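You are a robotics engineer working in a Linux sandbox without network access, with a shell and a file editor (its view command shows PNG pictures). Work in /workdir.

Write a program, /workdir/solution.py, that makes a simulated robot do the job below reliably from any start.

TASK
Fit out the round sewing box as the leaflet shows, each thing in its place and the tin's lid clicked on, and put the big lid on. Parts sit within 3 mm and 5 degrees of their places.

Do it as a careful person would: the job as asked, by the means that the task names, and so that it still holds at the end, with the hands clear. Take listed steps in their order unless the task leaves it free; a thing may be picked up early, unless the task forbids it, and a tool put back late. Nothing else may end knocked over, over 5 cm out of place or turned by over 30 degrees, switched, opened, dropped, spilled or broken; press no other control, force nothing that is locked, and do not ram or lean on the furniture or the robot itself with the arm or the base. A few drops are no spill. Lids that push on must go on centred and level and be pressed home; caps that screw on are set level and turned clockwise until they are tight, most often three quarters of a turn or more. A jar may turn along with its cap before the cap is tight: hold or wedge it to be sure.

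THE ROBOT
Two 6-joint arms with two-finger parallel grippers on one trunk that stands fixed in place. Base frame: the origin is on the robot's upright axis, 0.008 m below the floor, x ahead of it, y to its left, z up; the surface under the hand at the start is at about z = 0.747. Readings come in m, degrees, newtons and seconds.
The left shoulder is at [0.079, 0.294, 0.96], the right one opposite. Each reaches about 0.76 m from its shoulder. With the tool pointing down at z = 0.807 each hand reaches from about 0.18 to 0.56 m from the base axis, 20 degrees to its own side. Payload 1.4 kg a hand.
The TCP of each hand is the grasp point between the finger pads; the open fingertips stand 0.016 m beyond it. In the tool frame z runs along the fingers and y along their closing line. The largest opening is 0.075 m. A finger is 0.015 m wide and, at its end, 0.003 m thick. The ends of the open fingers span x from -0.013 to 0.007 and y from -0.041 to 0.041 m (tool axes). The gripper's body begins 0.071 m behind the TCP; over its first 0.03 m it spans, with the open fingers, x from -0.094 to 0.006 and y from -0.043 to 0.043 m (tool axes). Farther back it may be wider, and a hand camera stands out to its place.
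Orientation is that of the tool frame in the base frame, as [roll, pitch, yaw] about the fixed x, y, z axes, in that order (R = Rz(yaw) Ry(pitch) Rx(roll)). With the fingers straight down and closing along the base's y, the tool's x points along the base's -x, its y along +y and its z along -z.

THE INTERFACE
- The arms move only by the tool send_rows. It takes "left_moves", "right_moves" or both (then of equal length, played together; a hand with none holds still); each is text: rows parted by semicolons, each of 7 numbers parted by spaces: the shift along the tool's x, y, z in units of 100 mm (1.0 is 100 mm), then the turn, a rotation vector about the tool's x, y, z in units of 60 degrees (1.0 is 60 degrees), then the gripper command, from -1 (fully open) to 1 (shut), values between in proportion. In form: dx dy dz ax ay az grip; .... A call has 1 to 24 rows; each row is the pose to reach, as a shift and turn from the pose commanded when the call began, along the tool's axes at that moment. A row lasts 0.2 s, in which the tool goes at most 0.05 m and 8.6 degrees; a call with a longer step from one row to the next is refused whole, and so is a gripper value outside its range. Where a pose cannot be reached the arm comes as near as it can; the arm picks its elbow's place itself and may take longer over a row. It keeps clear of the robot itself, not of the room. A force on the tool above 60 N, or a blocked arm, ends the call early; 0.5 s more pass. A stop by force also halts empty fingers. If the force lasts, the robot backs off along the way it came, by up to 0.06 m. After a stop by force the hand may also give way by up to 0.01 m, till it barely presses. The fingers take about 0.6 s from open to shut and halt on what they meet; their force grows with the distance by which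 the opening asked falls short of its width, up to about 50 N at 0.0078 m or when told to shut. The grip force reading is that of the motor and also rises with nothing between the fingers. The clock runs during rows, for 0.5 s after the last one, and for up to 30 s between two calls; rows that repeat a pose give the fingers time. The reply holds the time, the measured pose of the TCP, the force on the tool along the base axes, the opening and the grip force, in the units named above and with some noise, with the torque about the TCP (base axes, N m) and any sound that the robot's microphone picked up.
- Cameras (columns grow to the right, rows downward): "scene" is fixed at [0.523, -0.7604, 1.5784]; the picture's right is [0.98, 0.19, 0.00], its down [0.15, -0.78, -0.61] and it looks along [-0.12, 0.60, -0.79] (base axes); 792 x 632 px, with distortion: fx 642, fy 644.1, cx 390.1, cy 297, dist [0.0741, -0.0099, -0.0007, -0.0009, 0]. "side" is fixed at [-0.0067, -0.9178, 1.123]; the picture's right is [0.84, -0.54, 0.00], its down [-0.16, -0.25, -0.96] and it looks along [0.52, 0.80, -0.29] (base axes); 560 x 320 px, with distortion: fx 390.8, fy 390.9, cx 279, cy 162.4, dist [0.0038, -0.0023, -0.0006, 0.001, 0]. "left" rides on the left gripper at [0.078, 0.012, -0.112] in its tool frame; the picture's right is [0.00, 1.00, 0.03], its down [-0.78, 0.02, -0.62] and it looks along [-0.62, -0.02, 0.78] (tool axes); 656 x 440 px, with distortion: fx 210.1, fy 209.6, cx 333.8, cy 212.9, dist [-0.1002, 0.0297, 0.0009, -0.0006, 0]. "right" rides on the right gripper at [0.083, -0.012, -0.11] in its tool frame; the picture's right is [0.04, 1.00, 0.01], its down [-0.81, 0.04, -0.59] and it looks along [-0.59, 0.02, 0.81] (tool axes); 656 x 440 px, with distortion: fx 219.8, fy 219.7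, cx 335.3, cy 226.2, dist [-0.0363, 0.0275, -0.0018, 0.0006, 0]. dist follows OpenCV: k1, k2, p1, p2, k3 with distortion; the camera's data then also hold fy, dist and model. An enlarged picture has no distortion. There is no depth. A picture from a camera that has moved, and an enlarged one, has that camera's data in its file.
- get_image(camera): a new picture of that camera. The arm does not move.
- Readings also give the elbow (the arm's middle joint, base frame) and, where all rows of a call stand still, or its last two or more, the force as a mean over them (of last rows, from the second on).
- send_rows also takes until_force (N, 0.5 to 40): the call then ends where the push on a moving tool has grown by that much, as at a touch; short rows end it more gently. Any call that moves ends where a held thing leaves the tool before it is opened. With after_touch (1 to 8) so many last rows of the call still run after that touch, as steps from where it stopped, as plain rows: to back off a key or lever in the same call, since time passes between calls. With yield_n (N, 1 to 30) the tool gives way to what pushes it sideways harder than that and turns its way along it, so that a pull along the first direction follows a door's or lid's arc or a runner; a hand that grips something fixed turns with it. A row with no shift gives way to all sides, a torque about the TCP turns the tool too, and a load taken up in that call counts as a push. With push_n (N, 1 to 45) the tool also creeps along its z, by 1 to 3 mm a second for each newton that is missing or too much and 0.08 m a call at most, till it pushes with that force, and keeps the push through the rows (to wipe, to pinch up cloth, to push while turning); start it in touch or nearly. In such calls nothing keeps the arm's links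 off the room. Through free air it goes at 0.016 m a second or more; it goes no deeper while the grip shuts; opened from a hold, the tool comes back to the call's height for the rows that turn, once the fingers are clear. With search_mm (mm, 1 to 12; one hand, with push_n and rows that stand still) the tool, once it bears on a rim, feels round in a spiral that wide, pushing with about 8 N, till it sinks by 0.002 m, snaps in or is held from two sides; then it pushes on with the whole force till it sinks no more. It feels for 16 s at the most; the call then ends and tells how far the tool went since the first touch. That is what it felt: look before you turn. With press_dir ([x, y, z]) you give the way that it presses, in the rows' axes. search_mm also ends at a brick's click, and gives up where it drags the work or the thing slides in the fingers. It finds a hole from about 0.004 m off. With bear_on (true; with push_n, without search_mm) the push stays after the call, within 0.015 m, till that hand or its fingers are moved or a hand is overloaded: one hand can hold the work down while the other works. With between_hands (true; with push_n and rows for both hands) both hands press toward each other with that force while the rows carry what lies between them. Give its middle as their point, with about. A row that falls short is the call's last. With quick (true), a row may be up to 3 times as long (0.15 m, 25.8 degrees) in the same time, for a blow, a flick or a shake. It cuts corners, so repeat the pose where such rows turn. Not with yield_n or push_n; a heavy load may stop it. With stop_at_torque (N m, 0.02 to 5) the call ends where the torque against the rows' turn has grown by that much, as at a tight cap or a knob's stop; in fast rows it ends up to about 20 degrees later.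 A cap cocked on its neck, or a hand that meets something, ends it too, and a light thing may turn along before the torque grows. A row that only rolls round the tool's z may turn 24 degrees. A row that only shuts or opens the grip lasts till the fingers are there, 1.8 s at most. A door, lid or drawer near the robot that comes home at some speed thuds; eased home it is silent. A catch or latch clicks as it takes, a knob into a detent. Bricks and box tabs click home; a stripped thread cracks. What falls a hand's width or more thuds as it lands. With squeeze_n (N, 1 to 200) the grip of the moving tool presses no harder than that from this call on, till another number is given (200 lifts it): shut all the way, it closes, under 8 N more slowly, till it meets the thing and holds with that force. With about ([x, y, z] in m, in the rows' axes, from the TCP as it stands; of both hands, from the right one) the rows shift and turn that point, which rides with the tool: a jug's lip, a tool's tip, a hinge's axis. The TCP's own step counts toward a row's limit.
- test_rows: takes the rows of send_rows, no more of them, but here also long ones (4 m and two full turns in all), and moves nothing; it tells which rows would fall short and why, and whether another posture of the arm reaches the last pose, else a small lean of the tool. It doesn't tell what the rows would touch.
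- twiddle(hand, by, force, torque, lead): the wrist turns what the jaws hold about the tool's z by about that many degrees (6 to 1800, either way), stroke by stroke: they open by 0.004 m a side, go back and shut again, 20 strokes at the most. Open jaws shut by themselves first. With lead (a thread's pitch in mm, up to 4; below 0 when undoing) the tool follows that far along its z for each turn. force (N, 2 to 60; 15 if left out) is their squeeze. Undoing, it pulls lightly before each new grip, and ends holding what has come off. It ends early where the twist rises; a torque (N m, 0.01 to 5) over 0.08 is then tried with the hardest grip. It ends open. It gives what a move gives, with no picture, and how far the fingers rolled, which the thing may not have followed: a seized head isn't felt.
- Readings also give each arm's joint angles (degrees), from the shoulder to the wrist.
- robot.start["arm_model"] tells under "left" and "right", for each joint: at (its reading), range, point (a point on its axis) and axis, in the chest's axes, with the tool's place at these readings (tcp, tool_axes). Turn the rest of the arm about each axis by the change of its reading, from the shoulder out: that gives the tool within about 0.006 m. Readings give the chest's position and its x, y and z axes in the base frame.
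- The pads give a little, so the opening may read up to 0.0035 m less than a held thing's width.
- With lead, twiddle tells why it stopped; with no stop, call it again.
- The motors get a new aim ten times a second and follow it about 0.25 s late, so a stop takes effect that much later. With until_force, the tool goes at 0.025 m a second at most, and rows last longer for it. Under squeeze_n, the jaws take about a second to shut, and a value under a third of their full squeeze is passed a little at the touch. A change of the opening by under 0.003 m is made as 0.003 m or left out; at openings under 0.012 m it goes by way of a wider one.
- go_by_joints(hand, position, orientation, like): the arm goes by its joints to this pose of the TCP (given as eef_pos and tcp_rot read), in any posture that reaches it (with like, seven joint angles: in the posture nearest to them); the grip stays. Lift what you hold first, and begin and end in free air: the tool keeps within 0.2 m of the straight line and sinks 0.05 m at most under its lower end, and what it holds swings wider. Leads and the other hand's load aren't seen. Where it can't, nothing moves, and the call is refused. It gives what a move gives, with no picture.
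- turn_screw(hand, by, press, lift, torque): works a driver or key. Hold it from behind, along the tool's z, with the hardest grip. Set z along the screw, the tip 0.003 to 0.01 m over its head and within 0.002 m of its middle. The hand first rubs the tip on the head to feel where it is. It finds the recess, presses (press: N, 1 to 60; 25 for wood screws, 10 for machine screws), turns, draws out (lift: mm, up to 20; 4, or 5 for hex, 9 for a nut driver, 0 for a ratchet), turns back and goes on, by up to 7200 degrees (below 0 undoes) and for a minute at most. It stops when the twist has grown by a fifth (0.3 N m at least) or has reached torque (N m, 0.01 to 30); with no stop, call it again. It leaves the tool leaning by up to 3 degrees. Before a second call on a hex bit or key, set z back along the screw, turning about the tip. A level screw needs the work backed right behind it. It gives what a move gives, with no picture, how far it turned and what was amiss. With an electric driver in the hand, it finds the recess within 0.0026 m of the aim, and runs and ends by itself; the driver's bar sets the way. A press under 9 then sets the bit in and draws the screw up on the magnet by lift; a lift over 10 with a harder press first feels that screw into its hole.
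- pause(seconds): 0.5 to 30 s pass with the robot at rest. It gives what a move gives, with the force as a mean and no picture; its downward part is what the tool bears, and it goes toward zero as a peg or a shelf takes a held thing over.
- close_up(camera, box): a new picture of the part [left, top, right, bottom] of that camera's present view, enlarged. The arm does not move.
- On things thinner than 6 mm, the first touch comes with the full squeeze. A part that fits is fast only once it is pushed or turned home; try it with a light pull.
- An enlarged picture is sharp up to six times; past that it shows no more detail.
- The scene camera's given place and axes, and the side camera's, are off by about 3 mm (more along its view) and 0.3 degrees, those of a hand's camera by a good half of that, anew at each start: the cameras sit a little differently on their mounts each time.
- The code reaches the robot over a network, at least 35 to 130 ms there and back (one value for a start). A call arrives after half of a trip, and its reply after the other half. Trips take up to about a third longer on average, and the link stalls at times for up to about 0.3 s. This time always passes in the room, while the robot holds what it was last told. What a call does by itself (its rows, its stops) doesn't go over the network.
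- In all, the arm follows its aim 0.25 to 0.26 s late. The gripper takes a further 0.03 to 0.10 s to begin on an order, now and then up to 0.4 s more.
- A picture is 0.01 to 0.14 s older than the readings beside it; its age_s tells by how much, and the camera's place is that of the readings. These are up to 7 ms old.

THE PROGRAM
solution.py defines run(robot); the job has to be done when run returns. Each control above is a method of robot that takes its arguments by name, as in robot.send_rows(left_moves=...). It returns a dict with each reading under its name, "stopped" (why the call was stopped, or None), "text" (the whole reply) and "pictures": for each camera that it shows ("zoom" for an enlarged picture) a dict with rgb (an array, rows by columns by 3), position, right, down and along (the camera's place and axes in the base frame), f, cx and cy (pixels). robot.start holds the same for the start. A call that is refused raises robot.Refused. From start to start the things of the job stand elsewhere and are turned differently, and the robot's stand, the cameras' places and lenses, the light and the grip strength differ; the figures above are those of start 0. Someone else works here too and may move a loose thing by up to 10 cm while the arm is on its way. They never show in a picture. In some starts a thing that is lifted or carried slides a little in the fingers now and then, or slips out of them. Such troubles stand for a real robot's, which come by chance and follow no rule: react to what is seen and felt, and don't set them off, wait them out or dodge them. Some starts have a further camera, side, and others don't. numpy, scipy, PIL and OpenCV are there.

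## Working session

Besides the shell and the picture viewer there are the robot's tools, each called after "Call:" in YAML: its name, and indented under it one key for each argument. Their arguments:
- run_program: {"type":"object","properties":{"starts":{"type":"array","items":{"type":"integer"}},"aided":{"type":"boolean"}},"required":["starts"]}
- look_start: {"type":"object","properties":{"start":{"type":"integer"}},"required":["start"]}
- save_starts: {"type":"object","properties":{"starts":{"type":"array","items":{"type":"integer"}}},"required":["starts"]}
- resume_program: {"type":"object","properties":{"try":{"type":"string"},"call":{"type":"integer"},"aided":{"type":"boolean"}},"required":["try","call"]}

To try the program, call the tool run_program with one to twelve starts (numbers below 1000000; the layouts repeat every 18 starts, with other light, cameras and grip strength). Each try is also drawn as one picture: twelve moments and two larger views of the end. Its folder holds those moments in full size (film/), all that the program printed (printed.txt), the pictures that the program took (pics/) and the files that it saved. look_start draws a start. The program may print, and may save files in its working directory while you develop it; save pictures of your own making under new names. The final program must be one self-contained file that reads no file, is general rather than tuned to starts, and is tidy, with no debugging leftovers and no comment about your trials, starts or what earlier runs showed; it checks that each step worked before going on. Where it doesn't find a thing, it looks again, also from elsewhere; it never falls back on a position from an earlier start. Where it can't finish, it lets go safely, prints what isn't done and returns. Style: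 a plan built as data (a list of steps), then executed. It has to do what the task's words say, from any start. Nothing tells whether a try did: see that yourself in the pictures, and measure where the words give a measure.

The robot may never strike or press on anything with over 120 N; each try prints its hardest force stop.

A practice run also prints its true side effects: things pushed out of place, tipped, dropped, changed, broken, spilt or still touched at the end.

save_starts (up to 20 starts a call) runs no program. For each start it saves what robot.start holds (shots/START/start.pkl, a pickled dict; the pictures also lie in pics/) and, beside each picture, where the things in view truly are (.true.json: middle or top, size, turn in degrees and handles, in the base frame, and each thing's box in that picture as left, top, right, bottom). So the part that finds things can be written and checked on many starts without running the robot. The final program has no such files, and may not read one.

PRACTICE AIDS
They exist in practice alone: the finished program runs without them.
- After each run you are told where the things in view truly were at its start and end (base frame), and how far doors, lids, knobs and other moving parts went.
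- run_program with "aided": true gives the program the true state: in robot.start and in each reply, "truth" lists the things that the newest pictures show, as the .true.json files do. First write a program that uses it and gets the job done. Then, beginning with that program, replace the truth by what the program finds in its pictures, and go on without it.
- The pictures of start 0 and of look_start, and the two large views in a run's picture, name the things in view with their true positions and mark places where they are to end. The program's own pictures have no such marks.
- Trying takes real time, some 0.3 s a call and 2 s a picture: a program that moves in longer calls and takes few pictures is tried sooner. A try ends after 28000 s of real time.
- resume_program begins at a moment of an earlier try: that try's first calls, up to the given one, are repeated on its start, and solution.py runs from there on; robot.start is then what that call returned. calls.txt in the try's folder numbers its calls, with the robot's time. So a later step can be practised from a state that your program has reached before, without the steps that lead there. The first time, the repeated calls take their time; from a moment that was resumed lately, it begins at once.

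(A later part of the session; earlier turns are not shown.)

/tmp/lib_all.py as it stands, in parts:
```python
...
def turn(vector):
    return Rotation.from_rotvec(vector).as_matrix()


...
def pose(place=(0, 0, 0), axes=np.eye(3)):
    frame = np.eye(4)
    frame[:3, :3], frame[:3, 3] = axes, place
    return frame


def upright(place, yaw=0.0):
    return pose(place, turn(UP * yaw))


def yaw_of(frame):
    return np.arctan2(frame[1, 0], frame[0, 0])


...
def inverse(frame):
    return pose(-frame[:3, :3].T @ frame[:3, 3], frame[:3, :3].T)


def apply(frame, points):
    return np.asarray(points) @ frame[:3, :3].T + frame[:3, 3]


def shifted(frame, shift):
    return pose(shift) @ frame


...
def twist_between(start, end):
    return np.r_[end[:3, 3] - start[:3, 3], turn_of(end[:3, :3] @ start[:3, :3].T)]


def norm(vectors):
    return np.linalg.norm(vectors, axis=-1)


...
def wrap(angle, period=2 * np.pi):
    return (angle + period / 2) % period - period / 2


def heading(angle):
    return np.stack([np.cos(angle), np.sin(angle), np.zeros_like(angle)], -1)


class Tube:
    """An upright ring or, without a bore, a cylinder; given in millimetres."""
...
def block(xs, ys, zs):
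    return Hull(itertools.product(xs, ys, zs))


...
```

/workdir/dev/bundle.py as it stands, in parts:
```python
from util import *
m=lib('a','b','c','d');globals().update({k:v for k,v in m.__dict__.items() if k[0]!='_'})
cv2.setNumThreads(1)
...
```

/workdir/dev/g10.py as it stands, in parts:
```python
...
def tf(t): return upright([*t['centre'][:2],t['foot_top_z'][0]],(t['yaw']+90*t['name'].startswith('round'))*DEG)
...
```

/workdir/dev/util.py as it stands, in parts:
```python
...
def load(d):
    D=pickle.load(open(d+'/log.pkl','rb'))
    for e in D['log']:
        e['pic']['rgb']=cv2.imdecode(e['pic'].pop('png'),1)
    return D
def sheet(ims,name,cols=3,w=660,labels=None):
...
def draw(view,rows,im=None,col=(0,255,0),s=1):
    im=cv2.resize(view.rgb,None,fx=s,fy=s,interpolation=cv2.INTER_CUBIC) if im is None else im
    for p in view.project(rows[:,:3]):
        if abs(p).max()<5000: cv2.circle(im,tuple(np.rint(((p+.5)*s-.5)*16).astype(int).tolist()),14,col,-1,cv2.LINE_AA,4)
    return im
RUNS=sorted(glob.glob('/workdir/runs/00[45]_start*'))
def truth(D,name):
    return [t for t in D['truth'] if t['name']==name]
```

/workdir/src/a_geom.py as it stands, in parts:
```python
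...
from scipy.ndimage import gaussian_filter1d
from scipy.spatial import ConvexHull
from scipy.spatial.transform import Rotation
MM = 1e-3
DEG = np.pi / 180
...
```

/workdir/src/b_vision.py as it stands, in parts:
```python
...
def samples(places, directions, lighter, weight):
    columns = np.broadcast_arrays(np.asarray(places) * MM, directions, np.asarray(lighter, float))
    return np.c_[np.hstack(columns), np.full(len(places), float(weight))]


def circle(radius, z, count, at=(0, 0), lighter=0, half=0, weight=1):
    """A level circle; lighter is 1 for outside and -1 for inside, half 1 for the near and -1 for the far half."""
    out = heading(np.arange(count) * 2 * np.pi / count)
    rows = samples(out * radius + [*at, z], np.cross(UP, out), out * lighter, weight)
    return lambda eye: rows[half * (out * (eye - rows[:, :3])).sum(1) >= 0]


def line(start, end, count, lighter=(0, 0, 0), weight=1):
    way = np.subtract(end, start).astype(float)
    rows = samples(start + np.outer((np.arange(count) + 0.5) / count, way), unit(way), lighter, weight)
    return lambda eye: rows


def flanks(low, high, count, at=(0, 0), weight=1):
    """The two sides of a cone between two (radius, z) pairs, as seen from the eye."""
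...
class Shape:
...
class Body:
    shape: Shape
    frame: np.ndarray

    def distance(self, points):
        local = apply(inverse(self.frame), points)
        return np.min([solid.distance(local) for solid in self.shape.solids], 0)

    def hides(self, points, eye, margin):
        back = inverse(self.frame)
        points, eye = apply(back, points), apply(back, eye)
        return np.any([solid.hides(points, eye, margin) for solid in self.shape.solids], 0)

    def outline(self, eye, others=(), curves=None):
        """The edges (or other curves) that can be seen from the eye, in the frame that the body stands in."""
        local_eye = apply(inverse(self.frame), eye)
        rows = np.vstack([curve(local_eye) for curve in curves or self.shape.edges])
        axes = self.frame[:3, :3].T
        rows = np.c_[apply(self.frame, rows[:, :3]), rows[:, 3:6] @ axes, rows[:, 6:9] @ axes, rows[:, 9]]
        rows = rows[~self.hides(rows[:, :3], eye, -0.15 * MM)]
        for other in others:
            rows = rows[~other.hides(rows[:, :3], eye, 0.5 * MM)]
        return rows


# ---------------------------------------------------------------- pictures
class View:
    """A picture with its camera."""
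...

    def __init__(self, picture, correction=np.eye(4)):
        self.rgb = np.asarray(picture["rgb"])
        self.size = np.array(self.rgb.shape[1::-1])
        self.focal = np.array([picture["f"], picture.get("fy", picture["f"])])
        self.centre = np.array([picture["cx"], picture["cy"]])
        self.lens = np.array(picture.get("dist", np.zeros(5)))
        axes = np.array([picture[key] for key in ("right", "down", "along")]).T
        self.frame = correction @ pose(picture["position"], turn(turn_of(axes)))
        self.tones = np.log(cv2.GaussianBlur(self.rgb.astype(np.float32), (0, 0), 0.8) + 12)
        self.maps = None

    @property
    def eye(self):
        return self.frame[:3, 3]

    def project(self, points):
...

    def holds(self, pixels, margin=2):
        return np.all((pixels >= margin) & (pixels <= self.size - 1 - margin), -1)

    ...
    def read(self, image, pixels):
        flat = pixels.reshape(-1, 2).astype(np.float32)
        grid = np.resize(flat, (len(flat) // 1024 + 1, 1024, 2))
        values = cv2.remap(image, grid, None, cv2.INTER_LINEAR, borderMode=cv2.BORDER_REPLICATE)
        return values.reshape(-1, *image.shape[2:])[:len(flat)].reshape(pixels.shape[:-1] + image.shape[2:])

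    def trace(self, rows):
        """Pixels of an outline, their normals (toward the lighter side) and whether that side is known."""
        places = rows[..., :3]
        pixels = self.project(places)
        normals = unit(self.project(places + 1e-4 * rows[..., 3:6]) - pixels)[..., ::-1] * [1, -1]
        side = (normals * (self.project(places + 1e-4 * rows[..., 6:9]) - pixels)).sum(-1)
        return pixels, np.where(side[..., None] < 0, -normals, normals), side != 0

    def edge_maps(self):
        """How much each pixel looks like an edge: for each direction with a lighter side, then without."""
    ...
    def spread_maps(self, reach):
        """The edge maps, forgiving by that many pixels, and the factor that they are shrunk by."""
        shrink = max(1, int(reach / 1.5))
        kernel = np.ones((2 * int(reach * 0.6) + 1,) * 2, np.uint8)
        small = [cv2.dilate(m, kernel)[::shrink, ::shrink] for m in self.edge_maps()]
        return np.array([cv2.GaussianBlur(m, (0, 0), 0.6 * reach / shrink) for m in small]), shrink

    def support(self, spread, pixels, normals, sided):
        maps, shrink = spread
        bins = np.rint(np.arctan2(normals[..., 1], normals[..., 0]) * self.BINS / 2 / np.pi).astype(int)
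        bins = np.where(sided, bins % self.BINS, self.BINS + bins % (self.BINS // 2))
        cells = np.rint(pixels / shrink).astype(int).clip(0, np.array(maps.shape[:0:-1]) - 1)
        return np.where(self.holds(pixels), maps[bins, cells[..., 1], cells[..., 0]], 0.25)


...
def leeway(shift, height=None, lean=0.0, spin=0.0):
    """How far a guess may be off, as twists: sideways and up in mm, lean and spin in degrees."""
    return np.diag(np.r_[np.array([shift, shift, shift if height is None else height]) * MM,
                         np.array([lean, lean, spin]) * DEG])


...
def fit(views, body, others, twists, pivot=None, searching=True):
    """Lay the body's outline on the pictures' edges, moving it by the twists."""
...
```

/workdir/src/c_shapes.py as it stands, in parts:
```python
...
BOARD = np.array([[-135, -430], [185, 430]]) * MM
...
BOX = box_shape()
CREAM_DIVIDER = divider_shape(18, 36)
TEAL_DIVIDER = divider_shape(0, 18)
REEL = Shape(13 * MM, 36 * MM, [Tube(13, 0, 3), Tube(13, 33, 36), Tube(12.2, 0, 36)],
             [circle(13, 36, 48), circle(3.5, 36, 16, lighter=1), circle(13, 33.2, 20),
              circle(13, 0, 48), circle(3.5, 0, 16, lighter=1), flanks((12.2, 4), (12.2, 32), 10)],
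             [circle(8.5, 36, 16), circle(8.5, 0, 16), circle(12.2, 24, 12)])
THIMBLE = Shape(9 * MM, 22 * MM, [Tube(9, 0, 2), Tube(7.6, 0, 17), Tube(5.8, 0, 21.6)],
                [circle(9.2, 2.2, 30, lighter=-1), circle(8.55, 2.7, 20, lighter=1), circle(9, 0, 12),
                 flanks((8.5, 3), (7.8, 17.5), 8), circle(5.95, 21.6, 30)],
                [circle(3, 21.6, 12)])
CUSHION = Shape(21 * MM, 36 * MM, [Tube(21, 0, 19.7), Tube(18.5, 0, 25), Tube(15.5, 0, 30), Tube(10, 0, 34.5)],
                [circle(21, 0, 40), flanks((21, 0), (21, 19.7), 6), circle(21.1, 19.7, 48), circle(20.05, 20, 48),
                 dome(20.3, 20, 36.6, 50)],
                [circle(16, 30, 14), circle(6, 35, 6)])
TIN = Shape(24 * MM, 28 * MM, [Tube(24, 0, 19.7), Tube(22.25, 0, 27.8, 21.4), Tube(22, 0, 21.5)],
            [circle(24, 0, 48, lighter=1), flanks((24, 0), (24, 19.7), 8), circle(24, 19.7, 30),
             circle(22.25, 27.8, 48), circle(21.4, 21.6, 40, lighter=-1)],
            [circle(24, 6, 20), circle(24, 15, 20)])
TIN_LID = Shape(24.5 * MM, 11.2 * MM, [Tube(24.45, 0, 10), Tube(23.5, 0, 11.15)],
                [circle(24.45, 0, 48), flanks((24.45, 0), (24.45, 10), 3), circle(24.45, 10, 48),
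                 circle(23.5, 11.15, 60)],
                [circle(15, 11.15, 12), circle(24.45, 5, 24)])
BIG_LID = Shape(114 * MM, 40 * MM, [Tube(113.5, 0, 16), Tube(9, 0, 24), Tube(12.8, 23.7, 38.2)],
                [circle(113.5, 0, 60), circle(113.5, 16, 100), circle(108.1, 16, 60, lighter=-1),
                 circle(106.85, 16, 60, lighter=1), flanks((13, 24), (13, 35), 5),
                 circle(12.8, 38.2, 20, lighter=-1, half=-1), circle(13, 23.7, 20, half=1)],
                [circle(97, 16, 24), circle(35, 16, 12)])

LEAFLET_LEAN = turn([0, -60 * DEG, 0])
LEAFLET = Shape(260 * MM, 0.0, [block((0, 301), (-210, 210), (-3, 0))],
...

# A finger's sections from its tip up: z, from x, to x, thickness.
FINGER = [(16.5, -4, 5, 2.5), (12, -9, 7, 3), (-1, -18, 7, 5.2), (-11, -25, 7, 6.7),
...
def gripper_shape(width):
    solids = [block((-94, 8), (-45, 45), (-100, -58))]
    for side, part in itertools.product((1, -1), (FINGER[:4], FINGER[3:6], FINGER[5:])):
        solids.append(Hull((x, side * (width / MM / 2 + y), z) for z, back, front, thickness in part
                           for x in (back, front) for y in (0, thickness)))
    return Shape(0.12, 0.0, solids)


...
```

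```bash
cd /workdir; python - <<'EOF'
import re
p='src/b_vision.py';s=open(p).read()
s=s.replace('''    def __init__(self, picture, correction=np.eye(4)):
        self.rgb = np.asarray(picture["rgb"])
''','''    def __init__(self, picture, correction=np.eye(4), cast=0.0):
        self.rgb = np.asarray(picture["rgb"])
''')
s=s.replace('''0.8) + 12)
        self.maps = None
''','''0.8) + 12)
        self.cast, self.maps, self.spreads = cast, None, {}
''')
s=s.replace('''    def holds(self, pixels, margin=2):''','''    def on_level(self, pixels, z):
        """Where the rays through these pixels come down to that height."""
        lens = np.array([[self.focal[0], 0, self.centre[0]], [0, self.focal[1], self.centre[1]], [0, 0, 1]])
        flat = cv2.undistortPoints(pixels.astype(float)[:, None], lens, self.lens)[:, 0]
        rays = np.c_[flat, np.ones(len(flat))] @ self.frame[:3, :3].T
        return self.eye + rays * (min(z - self.eye[2], -0.01) / np.minimum(rays[:, 2:], -1e-3))

    def holds(self, pixels, margin=2):''')
s=s.replace('''        shrink = max(1, int(reach / 1.5))
        kernel = np.ones((2 * int(reach * 0.6) + 1,) * 2, np.uint8)
        small = [cv2.dilate(m, kernel)[::shrink, ::shrink] for m in self.edge_maps()]
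        return np.array([cv2.GaussianBlur(m, (0, 0), 0.6 * reach / shrink) for m in small]), shrink
''','''        level = round(2 * np.log2(reach / 1.3))
        if level not in self.spreads:
            reach = 1.3 * 2 ** (level / 2)
            shrink = max(1, int(reach / 1.5))
            kernel = np.ones((2 * int(reach * 0.6) + 1,) * 2, np.uint8)
            small = [cv2.dilate(m, kernel)[::shrink, ::shrink] for m in self.edge_maps()]
            self.spreads[level] = np.array([cv2.GaussianBlur(m, (0, 0), 0.6 * reach / shrink) for m in small]), shrink
        return self.spreads[level]
''')
s=s.replace('''        for other in others:
            rows = rows[~other.hides(rows[:, :3], eye, 0.5 * MM)]
        return rows
''','''        for other in others:
            if other is not self and other.may_hide(self, eye):
                rows = rows[~other.hides(rows[:, :3], eye, 0.5 * MM)]
        return rows
''')
s=s.replace('''    frame: np.ndarray

    def distance(self, points):''','''    frame: np.ndarray

    @property
    def middle(self):
        return apply(self.frame, UP * self.shape.height / 2)

    @property
    def extent(self):
        return np.hypot(self.shape.radius, self.shape.height / 2)

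    def may_hide(self, other, eye):
        ray, here = other.middle - eye, self.middle - eye
        return norm(here - ray * np.clip(here @ ray / (ray @ ray), 0, 1)) < self.extent + other.extent

    def distance(self, points):''')
s+='''

# ---------------------------------------------------------------- looking for things

CHROMA = np.array([[1, 0], [-0.5, 0.866], [-0.5, -0.866]], np.float32)


def colour_cast(view):
    """The tint that the camera and the light give to the room's greys."""
    tones = view.tones[::4, ::4].reshape(-1, 3)
    lit = tones.mean(1) >= np.percentile(tones.mean(1), 25)
    tints, cast = tones[lit] @ CHROMA, np.zeros(2)
    for _ in range(5):
        away = norm(tints - cast)
        cast = np.median(tints[away <= np.median(away)], 0)
    return cast


@dataclass
class Colour:
    hues: tuple
    saturations: tuple

    def likeness(self, tints):
        hue, saturation = np.degrees(np.arctan2(tints[..., 1], tints[..., 0])), norm(tints)
        aside = np.maximum(np.abs(wrap(hue - np.mean(self.hues), 360)) - np.ptp(self.hues) / 2, 0)
        nearest = saturation.clip(*self.saturations)
        return np.exp(-0.5 * ((aside * DEG * nearest) ** 2 + (saturation - nearest) ** 2) / 0.08 ** 2)


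def tints_of(view, body, others):
    pixels = view.project(body.outline(view.eye, others, body.shape.patches)[:, :3])
    pixels = pixels[view.holds(pixels)]
    return view.read(view.tones, pixels) @ CHROMA - view.cast if len(pixels) else np.empty((0, 2))


def scan(view, shape, colour, rests, allowed, count, step=3):
    """The frames at which the picture looks most like the shape. The rests are the frames in which it can
    lie, but for a level shift; allowed tells where its middle may be."""
    likeness = colour.likeness(view.tones @ CHROMA - view.cast).astype(np.float32) if colour else None
    nearby = cv2.dilate(likeness, np.ones((8 * step + 1,) * 2)) if colour else None
    spread, cell = view.spread_maps(0.9 * step), np.clip(view.focal[0] / 8, 24, 128)
    grid = np.mgrid[:view.size[0]:step, :view.size[1]:step].reshape(2, -1).T
    found = []
    for rest in rests:
        middle = Body(shape, rest).middle
        pixels = grid[nearby[grid[:, 1], grid[:, 0]] > 0.5] if colour else grid
        if len(pixels) == 0:
            break
        places = view.on_level(pixels, middle[2])
        keep = allowed(places)
        pixels, places = pixels[keep], places[keep]
        cells = pixels // cell @ [1, 1000]
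        for inside in (np.flatnonzero(cells == number) for number in np.unique(cells)):
            body = Body(shape, shifted(rest, places[inside].mean(0) - middle))
            shifts = (pixels[inside] - view.project(body.middle))[:, None]
            rows = body.outline(view.eye)
            if len(rows) < 8:
                continue
            outline, normals, sided = view.trace(rows[::len(rows) // 90 + 1])
            worth = view.support(spread, outline + shifts, normals, sided).mean(1)
            if colour:
                patches = view.project(body.outline(view.eye, (), shape.patches)[:, :3])
                worth *= 0.4 + 0.6 * view.read(likeness, patches + shifts).mean(1) if len(patches) else 0.7
            found += [(worth[k], shifted(rest, places[inside[k]] - middle)) for k in np.argsort(-worth)[:30:3]]
    chosen = []
    for _, frame in sorted(found, key=lambda entry: -entry[0]):
        if all(norm(twist_between(other, frame) * np.repeat([1, shape.radius], 3)) > 12 * MM for other in chosen):
            chosen.append(frame)
        if len(chosen) == count:
            break
    return chosen
'''
open(p,'w').write(s)
p='src/c_shapes.py';s=open(p).read()
a=s.index('BIG_LID = ');b=s.index('LEAFLET_LEAN')
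s=s[:a]+'''BIG_LID = Shape(114 * MM, 40 * MM, [Tube(113.5, 0, 15), Tube(112, 0, 17), Tube(9, 0, 24), Tube(12.8, 23.7, 38.2)],
                [circle(113.5, 0, 80), circle(112.2, 17, 100), circle(106.9, 17, 60, lighter=-1),
                 circle(105.5, 17, 60, lighter=1), flanks((13, 24), (13, 35), 5),
                 circle(12.8, 38.2, 20, lighter=-1, half=-1), circle(13, 23.7, 20, half=1)],
                [circle(97, 17, 24), circle(35, 17, 12)])
STANDS = Shape(0.43, 12 * MM, [block((x - 13, x + 13), (y + 2.5 * side, y + 12 * side), (0, 12))
                               for x in (-45, 95) for y in (345, 390) for side in (1, -1)])

'''+s[b:]
a=s.index('LEAFLET_LEAN');b=s.index("# A finger's")
s=s[:a]+'''# The leaflet's frame has its origin in the middle of its lower edge, z up the sheet and y to the left.
LEAFLET_LEAN = turn([0, 30 * DEG, 0])
LEAFLET_REELS = np.array([(0, -138.4, 220), (0, -149.6, 230.4), (0, -164.8, 235.2),
                          (0, 160, 149.6), (0, 148.4, 140), (0, 143.2, 127.6)]) * MM


def printed_circle(radius, y, z):
    out = heading(np.arange(32) * np.pi / 16)[:, ::-1]
    rows = samples(out * radius + [0, y, z], np.cross([1, 0, 0], out), out, 1)
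    return lambda eye: rows


LEAFLET = Shape(210 * MM, 301 * MM, [block((0, 3), (-210, 210), (0, 301))],
                [line((0, -210, z), (0, 210, z), 24) for z in (0, 301)]
                + [line((0, y, 0), (0, y, 301), 18) for y in (-210.5, 210.5)]
                + [printed_circle(*disc) for disc in
                   ((34.4, -152, 46), (39, -50.8, 50.4), (30.8, 152, 217.6), (30.8, 50.8, 217.6))])

'''+s[b:]
s=s.replace("return Shape(0.12, 0.0, solids)","return Shape(0.15, 0.0, solids)")
open(p,'w').write(s)
EOF
cat > dev/s1.py <<'EOF'
from g10 import *
import time
ims=[]
for s in range(18):
    S=pickle.load(open(f'/workdir/shots/{s}/start.pkl','rb'));T=pickle.load(open(f'/workdir/shots/{s}/truth.pkl','rb'))
    B=tf([t for t in T if t['name'].startswith('round')][0])
    v=View(S['pictures']['scene']);t0=time.time()
    c=scan(v,BOX,None,[upright([0,0,.755])],lambda p:(abs(p[:,0]-.45)<.3)&(abs(p[:,1])<.5),4)
    F=[fit([v],Body(BOX,f),[],leeway(4,4,0,5)) for f in c]
    best=max(F,key=lambda f:f.score);t1=time.time()
    b=best.frame
    rests=[pose([0,0,b[2,3]-.011],turn(UP*(yaw_of(b)+a*DEG))@LEAFLET_LEAN) for a in range(-30,31,3)]
    c=scan(v,LEAFLET,None,rests,lambda p:(norm((apply(inverse(b),p)[:,:2]-[.36,0])/[.15,.3])<1),4,4)
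    G=[fit([v],Body(LEAFLET,f),[],leeway(6,3,.5,2)) for f in c];g=max(G,key=lambda f:f.score);L=inverse(b)@g.frame
    print(s,[round(f.score,2) for f in F],(twist_between(B,b)/[MM,MM,MM,DEG,DEG,DEG]).round()[[0,1,2,5]],round(t1-t0,1),[round(f.score,2) for f in G],(L[:3,3]*1e3).round(),round(yaw_of(L)/DEG),round(time.time()-t1,1))
    im=draw(v,Body(LEAFLET,g.frame).outline(v.eye));
    for x in(-45,95):
      for y in(345,390): cv2.polylines(im,[v.project(apply(b,np.array([[x-13,y-12,12],[x+13,y-12,12],[x+13,y+12,12],[x-13,y+12,12]])*MM)).round().astype(np.int32)],True,(255,0,0))
    ims.append(im)
sheet([ims[i] for i in(1,3,6,10)],'a',2,760)
EOF
cd dev; OMP_NUM_THREADS=1 python s1.py | sed 's/np.float64//g'
```

```text
0 [(0.75), (0.37), (0.75), (0.49)] [ 2.  8.  1. -1.] 1.1 [(0.86), (0.86), (0.86), (0.85)] [262.   7.  -6.] 11 0.6
1 [(0.88), (0.88), (0.43), (0.88)] [ 8. -2. -2. -0.] 1.0 [(0.89), (0.88), (0.89), (0.89)] [218.   3.  -6.] 5 0.7
2 [(0.82), (0.38), (0.33), (0.81)] [ 9.  1. -1. -0.] 1.1 [(0.91), (0.37), (0.41), (0.46)] [248. -98.  -6.] 4 0.6
3 [(0.86), (0.33), (0.3), (0.33)] [ 2. -1.  1. -0.] 1.0 [(0.94), (0.94), (0.94), (0.95)] [264.  52.  -6.] -3 0.6
4 [(0.89), (0.47), (0.45), (0.45)] [3. 4. 4. 0.] 1.1 [(0.92), (0.92), (0.92), (0.92)] [253.  18.  -9.] 11 0.5
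5 [(0.88), (0.88), (0.37), (0.3)] [-4.  1. -5.  0.] 1.0 [(0.92), (0.92), (0.92), (0.92)] [235.   8.  -7.] -5 0.6
6 [(0.87), (0.86), (0.86), (0.43)] [ 5. -9.  0. -0.] 1.0 [(0.95), (0.48), (0.4), (0.95)] [264.  37.  -8.] -10 0.7
7 [(0.87), (0.87), (0.31), (0.37)] [ 5.  0. -4. -1.] 1.1 [(0.91), (0.91), (0.91), (0.91)] [263.  20.  -8.] 5 0.6
8 [(0.89), (0.44), (0.46), (0.88)] [-4. -9. -2. -1.] 0.9 [(0.93), (0.93), (0.93), (0.93)] [253.  31.  -8.] -6 0.5
9 [(0.89), (0.89), (0.27), (0.89)] [ 0. -1.  3.  0.] 1.1 [(0.93), (0.93), (0.93), (0.93)] [209. -89.  -7.] -1 0.6
10 [(0.62), (0.62), (0.29), (0.62)] [ 4.  1.  4. -0.] 1.1 [(0.91), (0.91), (0.91), (0.91)] [247.  75.  -8.] -11 0.5
11 [(0.88), (0.88), (0.88), (0.29)] [-2.  4. -1. -0.] 1.0 [(0.91), (0.91), (0.91), (0.91)] [251.  96.  -8.] 9 0.7
12 [(0.88), (0.41), (0.32), (0.35)] [-1.  0. -1. -1.] 1.0 [(0.92), (0.92), (0.92), (0.92)] [267.  30.  -7.] -4 0.6
13 [(0.88), (0.55), (0.88), (0.47)] [ 3. -4. 10.  0.] 1.1 [(0.89), (0.89), (0.89), (0.89)] [229.  69.  -9.] -5 0.5
14 [(0.86), (0.86), (0.35), (0.37)] [-2. -2. -2. -0.] 1.0 [(0.95), (0.95), (0.95), (0.95)] [248.  45.  -7.] 2 0.7
15 [(0.89), (0.45), (0.89), (0.34)] [ 4.  2.  7. -1.] 1.0 [(0.85), (0.48), (0.56), (0.52)] [249. -22.  -8.] 13 0.8
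16 [(0.89), (0.89), (0.42), (0.89)] [ 1.  1.  1. -1.] 1.1 [(0.9), (0.91), (0.91), (0.9)] [253. -67.  -7.] 10 0.7
17 [(0.86), (0.86), (0.4), (0.29)] [-0.  4.  5. -0.] 1.1 [(0.92), (0.92), (0.92), (0.92)] [248. 124.  -8.] -7 0.6
```

View /workdir/v/a.png

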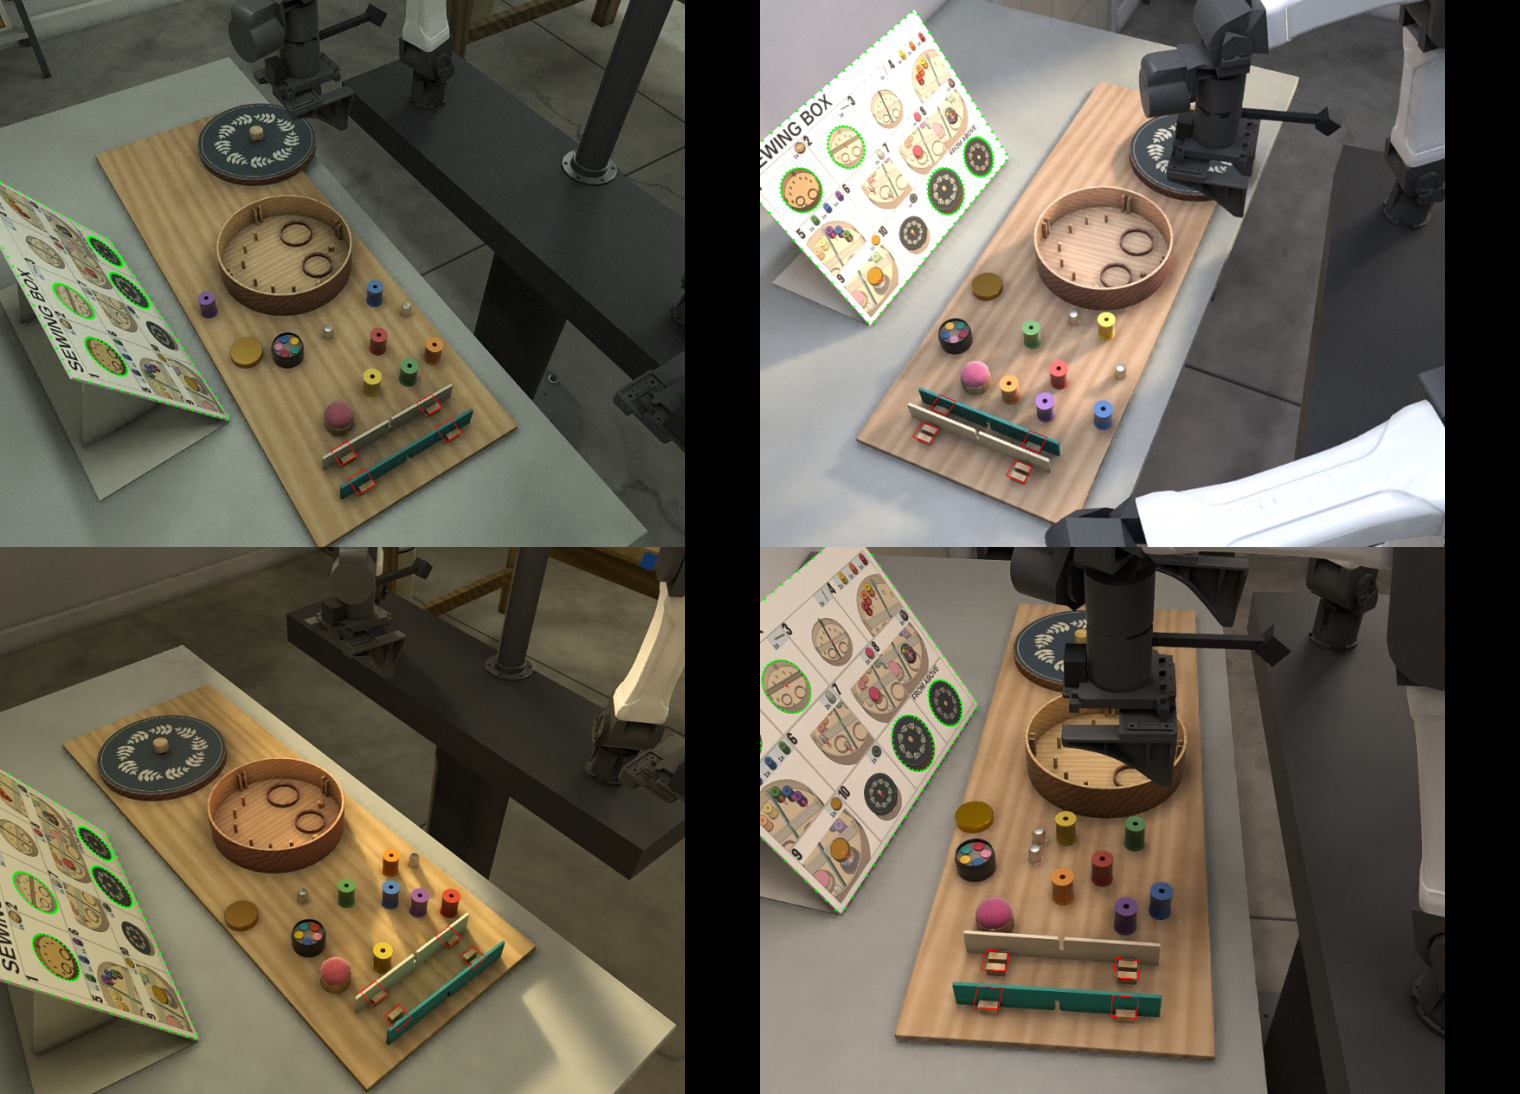

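```bash
cd /workdir; sed -i 's/block((x - 13, x + 13), (y + 2.5 \* side, y + 12 \* side), (0, 12))/block((x - 11, x + 11), (y + 2.5 * side, y + 12 * side), (0, 12))/' src/c_shapes.py
cat > src/e_things.py <<'EOF'


# ---------------------------------------------------------------- the things of the job

@dataclass(eq=False)
class Kind:
    """How a sort of thing is handled; lengths in millimetres."""
    shape: Shape
    width: float  # between the pads
    tips: tuple  # heights of the fingertips over its foot, the better first
    gates: tuple  # heights over its seat at which it meets a lead-in
    squeeze: float = 25
    offsets: tuple = (0,)  # where along its length it may be held

    @property
    def round(self):
        return len(self.offsets) == 1


ALONG_DIVIDER = (-30, -50, 30, -70)
KINDS = {
    "cream divider": Kind(CREAM_DIVIDER, 4, (16, 22), (46, 36), 45, ALONG_DIVIDER),
    "teal divider": Kind(TEAL_DIVIDER, 4, (16, 22), (46, 36, 18), 45, ALONG_DIVIDER),
    "reel": Kind(REEL, 26, (18, 23, 27), (20,)),
    "thimble": Kind(THIMBLE, 17, (7, 11), (13,), 18),
    "pincushion": Kind(CUSHION, 42, (10, 12), (7,)),
    "tin": Kind(TIN, 48, (10, 12), (7,)),
    "tin lid": Kind(TIN_LID, 49, (2.5,), (8,)),
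    "big lid": Kind(BIG_LID, 26, (22,), (12,), 45),
}
REEL_HUES = {"red reel": -2, "orange reel": 33, "yellow reel": 54,
             "green reel": 110, "blue reel": -150, "purple reel": -80}
COLOURS = {
    "big lid": Colour((-190, -125), (0.03, 0.3)),
    "teal divider": Colour((160, 192), (0.4, 1.0)),
    "cream divider": Colour((30, 80), (0.05, 0.3)),
    "tin": Colour((-30, 70), (0.0, 0.45)),
    "pincushion": Colour((-35, 3), (0.3, 0.8)),
    "tin lid": Colour((42, 58), (0.65, 2.2)),
    **{name: Colour((hue - 14, hue + 14), (0.25, 2.0)) for name, hue in REEL_HUES.items()},
    "thimble": Colour((-180, 180), (0.0, 0.16)),
}


@dataclass(eq=False)
class Thing(Body):
    """A part of the kit; its frame is None while it isn't known where it is."""
    name: str
    kind: Kind
    colour: Colour
    fitted: bool = False


def new_thing(name):
    kind = KINDS["reel" if name in REEL_HUES else name]
    return Thing(kind.shape, None, name, kind, COLOURS[name])


def by_hue(tints):
    """The names of the reels that these tints belong to, and the worst mismatch in degrees."""
    hues = np.degrees(np.arctan2(*np.transpose(tints)[::-1]))
    apart = np.abs(wrap(hues[:, None] - list(REEL_HUES.values()), 360))
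    rows, columns = linear_sum_assignment(apart ** 2)
    return [list(REEL_HUES)[column] for column in columns], apart[rows, columns].max()


def belief(view, thing, found, others):
    """How well a fit bears out, by its edges and its colour, that this is the thing: 0 to 1."""
    body = Body(thing.shape, found.frame)
    tints = tints_of(view, body, others)
    colour = thing.colour.likeness(tints).mean() if len(tints) else 0.0
    return found.score * (0.4 + 0.6 * min(1, 1.3 * colour)) * min(1, 0.5 + found.seen / len(body.outline(view.eye)))
EOF
sed -i 's/^from scipy.spatial import ConvexHull/from scipy.optimize import linear_sum_assignment\nfrom scipy.spatial import ConvexHull/' src/a_geom.py
sed -i "s/m=lib('a','b','c','d');/m=lib();/" dev/bundle.py
cat > dev/s2.py <<'EOF'
from g10 import *
import time,sys
for d in RUNS[int(sys.argv[1])::2]:
    D=load(d);L=D['log'];T=tf(truth(D,'round sewing box')[0]);v=View(L[1]['pic']);f=fit([v],Body(BOX,T),[],leeway(8,8,.3,1));corr=T@inverse(f.frame)
    cast=colour_cast(View(L[0]['pic']));box=Body(BOX,T);t0=time.time()
    res=collections.defaultdict(lambda:[0,0]);known=[box,Body(STANDS,T)]
    tiles=[View(e['pic'],corr,cast) for e in L if e['tag']=='tile']
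    for name in list(COLOURS)+['thimble']:
        th=new_thing(name);out=[]
        rests=[upright([0,0,T[2,3]],yaw_of(T)+a*DEG) for a in((0,) if th.kind.round else range(-32,33,4))]
        def allowed(p):
            l=apply(inverse(T),p)[:,:2];ok=np.all((l>BOARD[0])&(l<BOARD[1]),1)&(norm(l)>.115)
            for k in known[2:]: ok[ok]&=k.distance(p[ok]*[1,1,0]+[0,0,T[2,3]+.005])>th.kind.width*MM*.4
            return ok
        for v in tiles:
            for c in scan(v,th.shape,th.colour,rests,allowed,3,3 if th.shape.radius<.05 else 6):
                f=fit([v],Body(th.shape,c),known,leeway(2,1,0,0 if th.kind.round else 2),searching=not th.kind.round);out.append((belief(v,th,f,known),f.frame))
        isT=lambda F:min(norm(F[:2,3]-t['centre'][:2]) for t in truth(D,name))<.007
        good=max([b for b,F in out if isT(F)]+[0]);bad=max([b for b,F in out if not isT(F)]+[0])
        res[name+'2'*(name in res)]=(good,bad)
        if good: th.frame=max([o for o in out if isT(o[1])],key=lambda o:o[0])[1];known.append(th)
    print(d[-7:],round(time.time()-t0),' '.join('%s %d/%d'%(k[:3],100*a,100*b) for k,(a,b) in res.items()),flush=True)
EOF
cd dev; export OMP_NUM_THREADS=1; python s2.py 0 & python s2.py 1; wait
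```

```text
Traceback (most recent call last):
  File "/workdir/dev/s2.py", line 19, in <module>
    good=max([b for b,F in out if isT(F)]+[0]);bad=max([b for b,F in out if not isT(F)]+[0])
                                  ~~~^^^
  File "/workdir/dev/s2.py", line 18, in <lambda>
    isT=lambda F:min(norm(F[:2,3]-t['centre'][:2]) for t in truth(D,name))<.007
                 ~~~^^^^^^^^^^^^^^^^^^^^^^^^^^^^^^^^^^^^^^^^^^^^^^^^^^^^^^
ValueError: min() iterable argument is empty
Traceback (most recent call last):
  File "/workdir/dev/s2.py", line 19, in <module>
    good=max([b for b,F in out if isT(F)]+[0]);bad=max([b for b,F in out if not isT(F)]+[0])
                                  ~~~^^^
  File "/workdir/dev/s2.py", line 18, in <lambda>
    isT=lambda F:min(norm(F[:2,3]-t['centre'][:2]) for t in truth(D,name))<.007
                 ~~~^^^^^^^^^^^^^^^^^^^^^^^^^^^^^^^^^^^^^^^^^^^^^^^^^^^^^^
ValueError: min() iterable argument is empty
```

```bash
cd /workdir/dev; cat >> util.py <<'EOF'
TN={'big lid':'sewing box lid','tin':'button tin','tin lid':'button tin lid','box':'round sewing box'}
def tname(n): return TN.get(n,n if 'cotton' in n else n.replace(' reel',' cotton reel'))
def truth(D,name): return [t for t in D['truth'] if t['name']==tname(name)]
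EOF
export OMP_NUM_THREADS=1; python s2.py 0 & python s2.py 1; wait
```

```text
_start0 11 big 91/35 tea 91/69 cre 86/62 tin 83/34 pin 81/44 tin 86/29 red 95/70 ora 92/88 yel 88/60 gre 86/28 blu 92/31 pur 90/37 thi 81/49 thi 79/49
_start4 11 big 94/40 tea 92/73 cre 87/78 tin 81/42 pin 81/45 tin 91/17 red 93/67 ora 92/91 yel 91/53 gre 91/38 blu 91/39 pur 91/32 thi 90/40 thi 76/40
_start1 11 big 94/43 tea 89/72 cre 94/72 tin 87/45 pin 86/30 tin 87/25 red 96/50 ora 95/94 yel 94/56 gre 92/36 blu 91/35 pur 92/36 thi 81/28 thi 75/35
start13 13 big 95/36 tea 95/72 cre 85/63 tin 83/43 pin 87/51 tin 90/23 red 95/47 ora 93/93 yel 94/49 gre 92/44 blu 93/39 pur 93/41 thi 76/43 thi 66/43
start15 11 big 94/32 tea 96/90 cre 91/69 tin 82/47 pin 84/45 tin 85/22 red 92/47 ora 92/92 yel 92/55 gre 91/44 blu 90/38 pur 89/27 thi 83/26 thi 71/26
start17 11 big 93/43 tea 94/71 cre 87/64 tin 81/39 pin 81/46 tin 83/30 red 92/54 ora 93/89 yel 89/58 gre 85/23 blu 90/26 pur 91/35 thi 78/36 thi 74/36
_start2 11 big 91/42 tea 91/62 cre 93/67 tin 85/38 pin 78/44 tin 84/23 red 93/67 ora 94/92 yel 92/56 gre 90/33 blu 89/30 pur 90/39 thi 78/27 thi 74/27
_start3 11 big 94/43 tea 96/67 cre 86/62 tin 86/37 pin 83/49 tin 82/22 red 88/46 ora 89/70 yel 92/58 gre 89/27 blu 92/45 pur 88/37 thi 88/45 thi 73/45
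_start6 10 big 93/42 tea 91/71 cre 92/76 tin 88/40 pin 89/49 tin 90/37 red 95/54 ora 92/59 yel 85/56 gre 91/40 blu 88/32 pur 89/30 thi 80/23 thi 76/31
_start8 11 big 93/43 tea 88/65 cre 94/72 tin 85/38 pin 87/21 tin 89/22 red 95/48 ora 95/89 yel 95/52 gre 92/40 blu 92/33 pur 93/37 thi 85/22 thi 79/23
```

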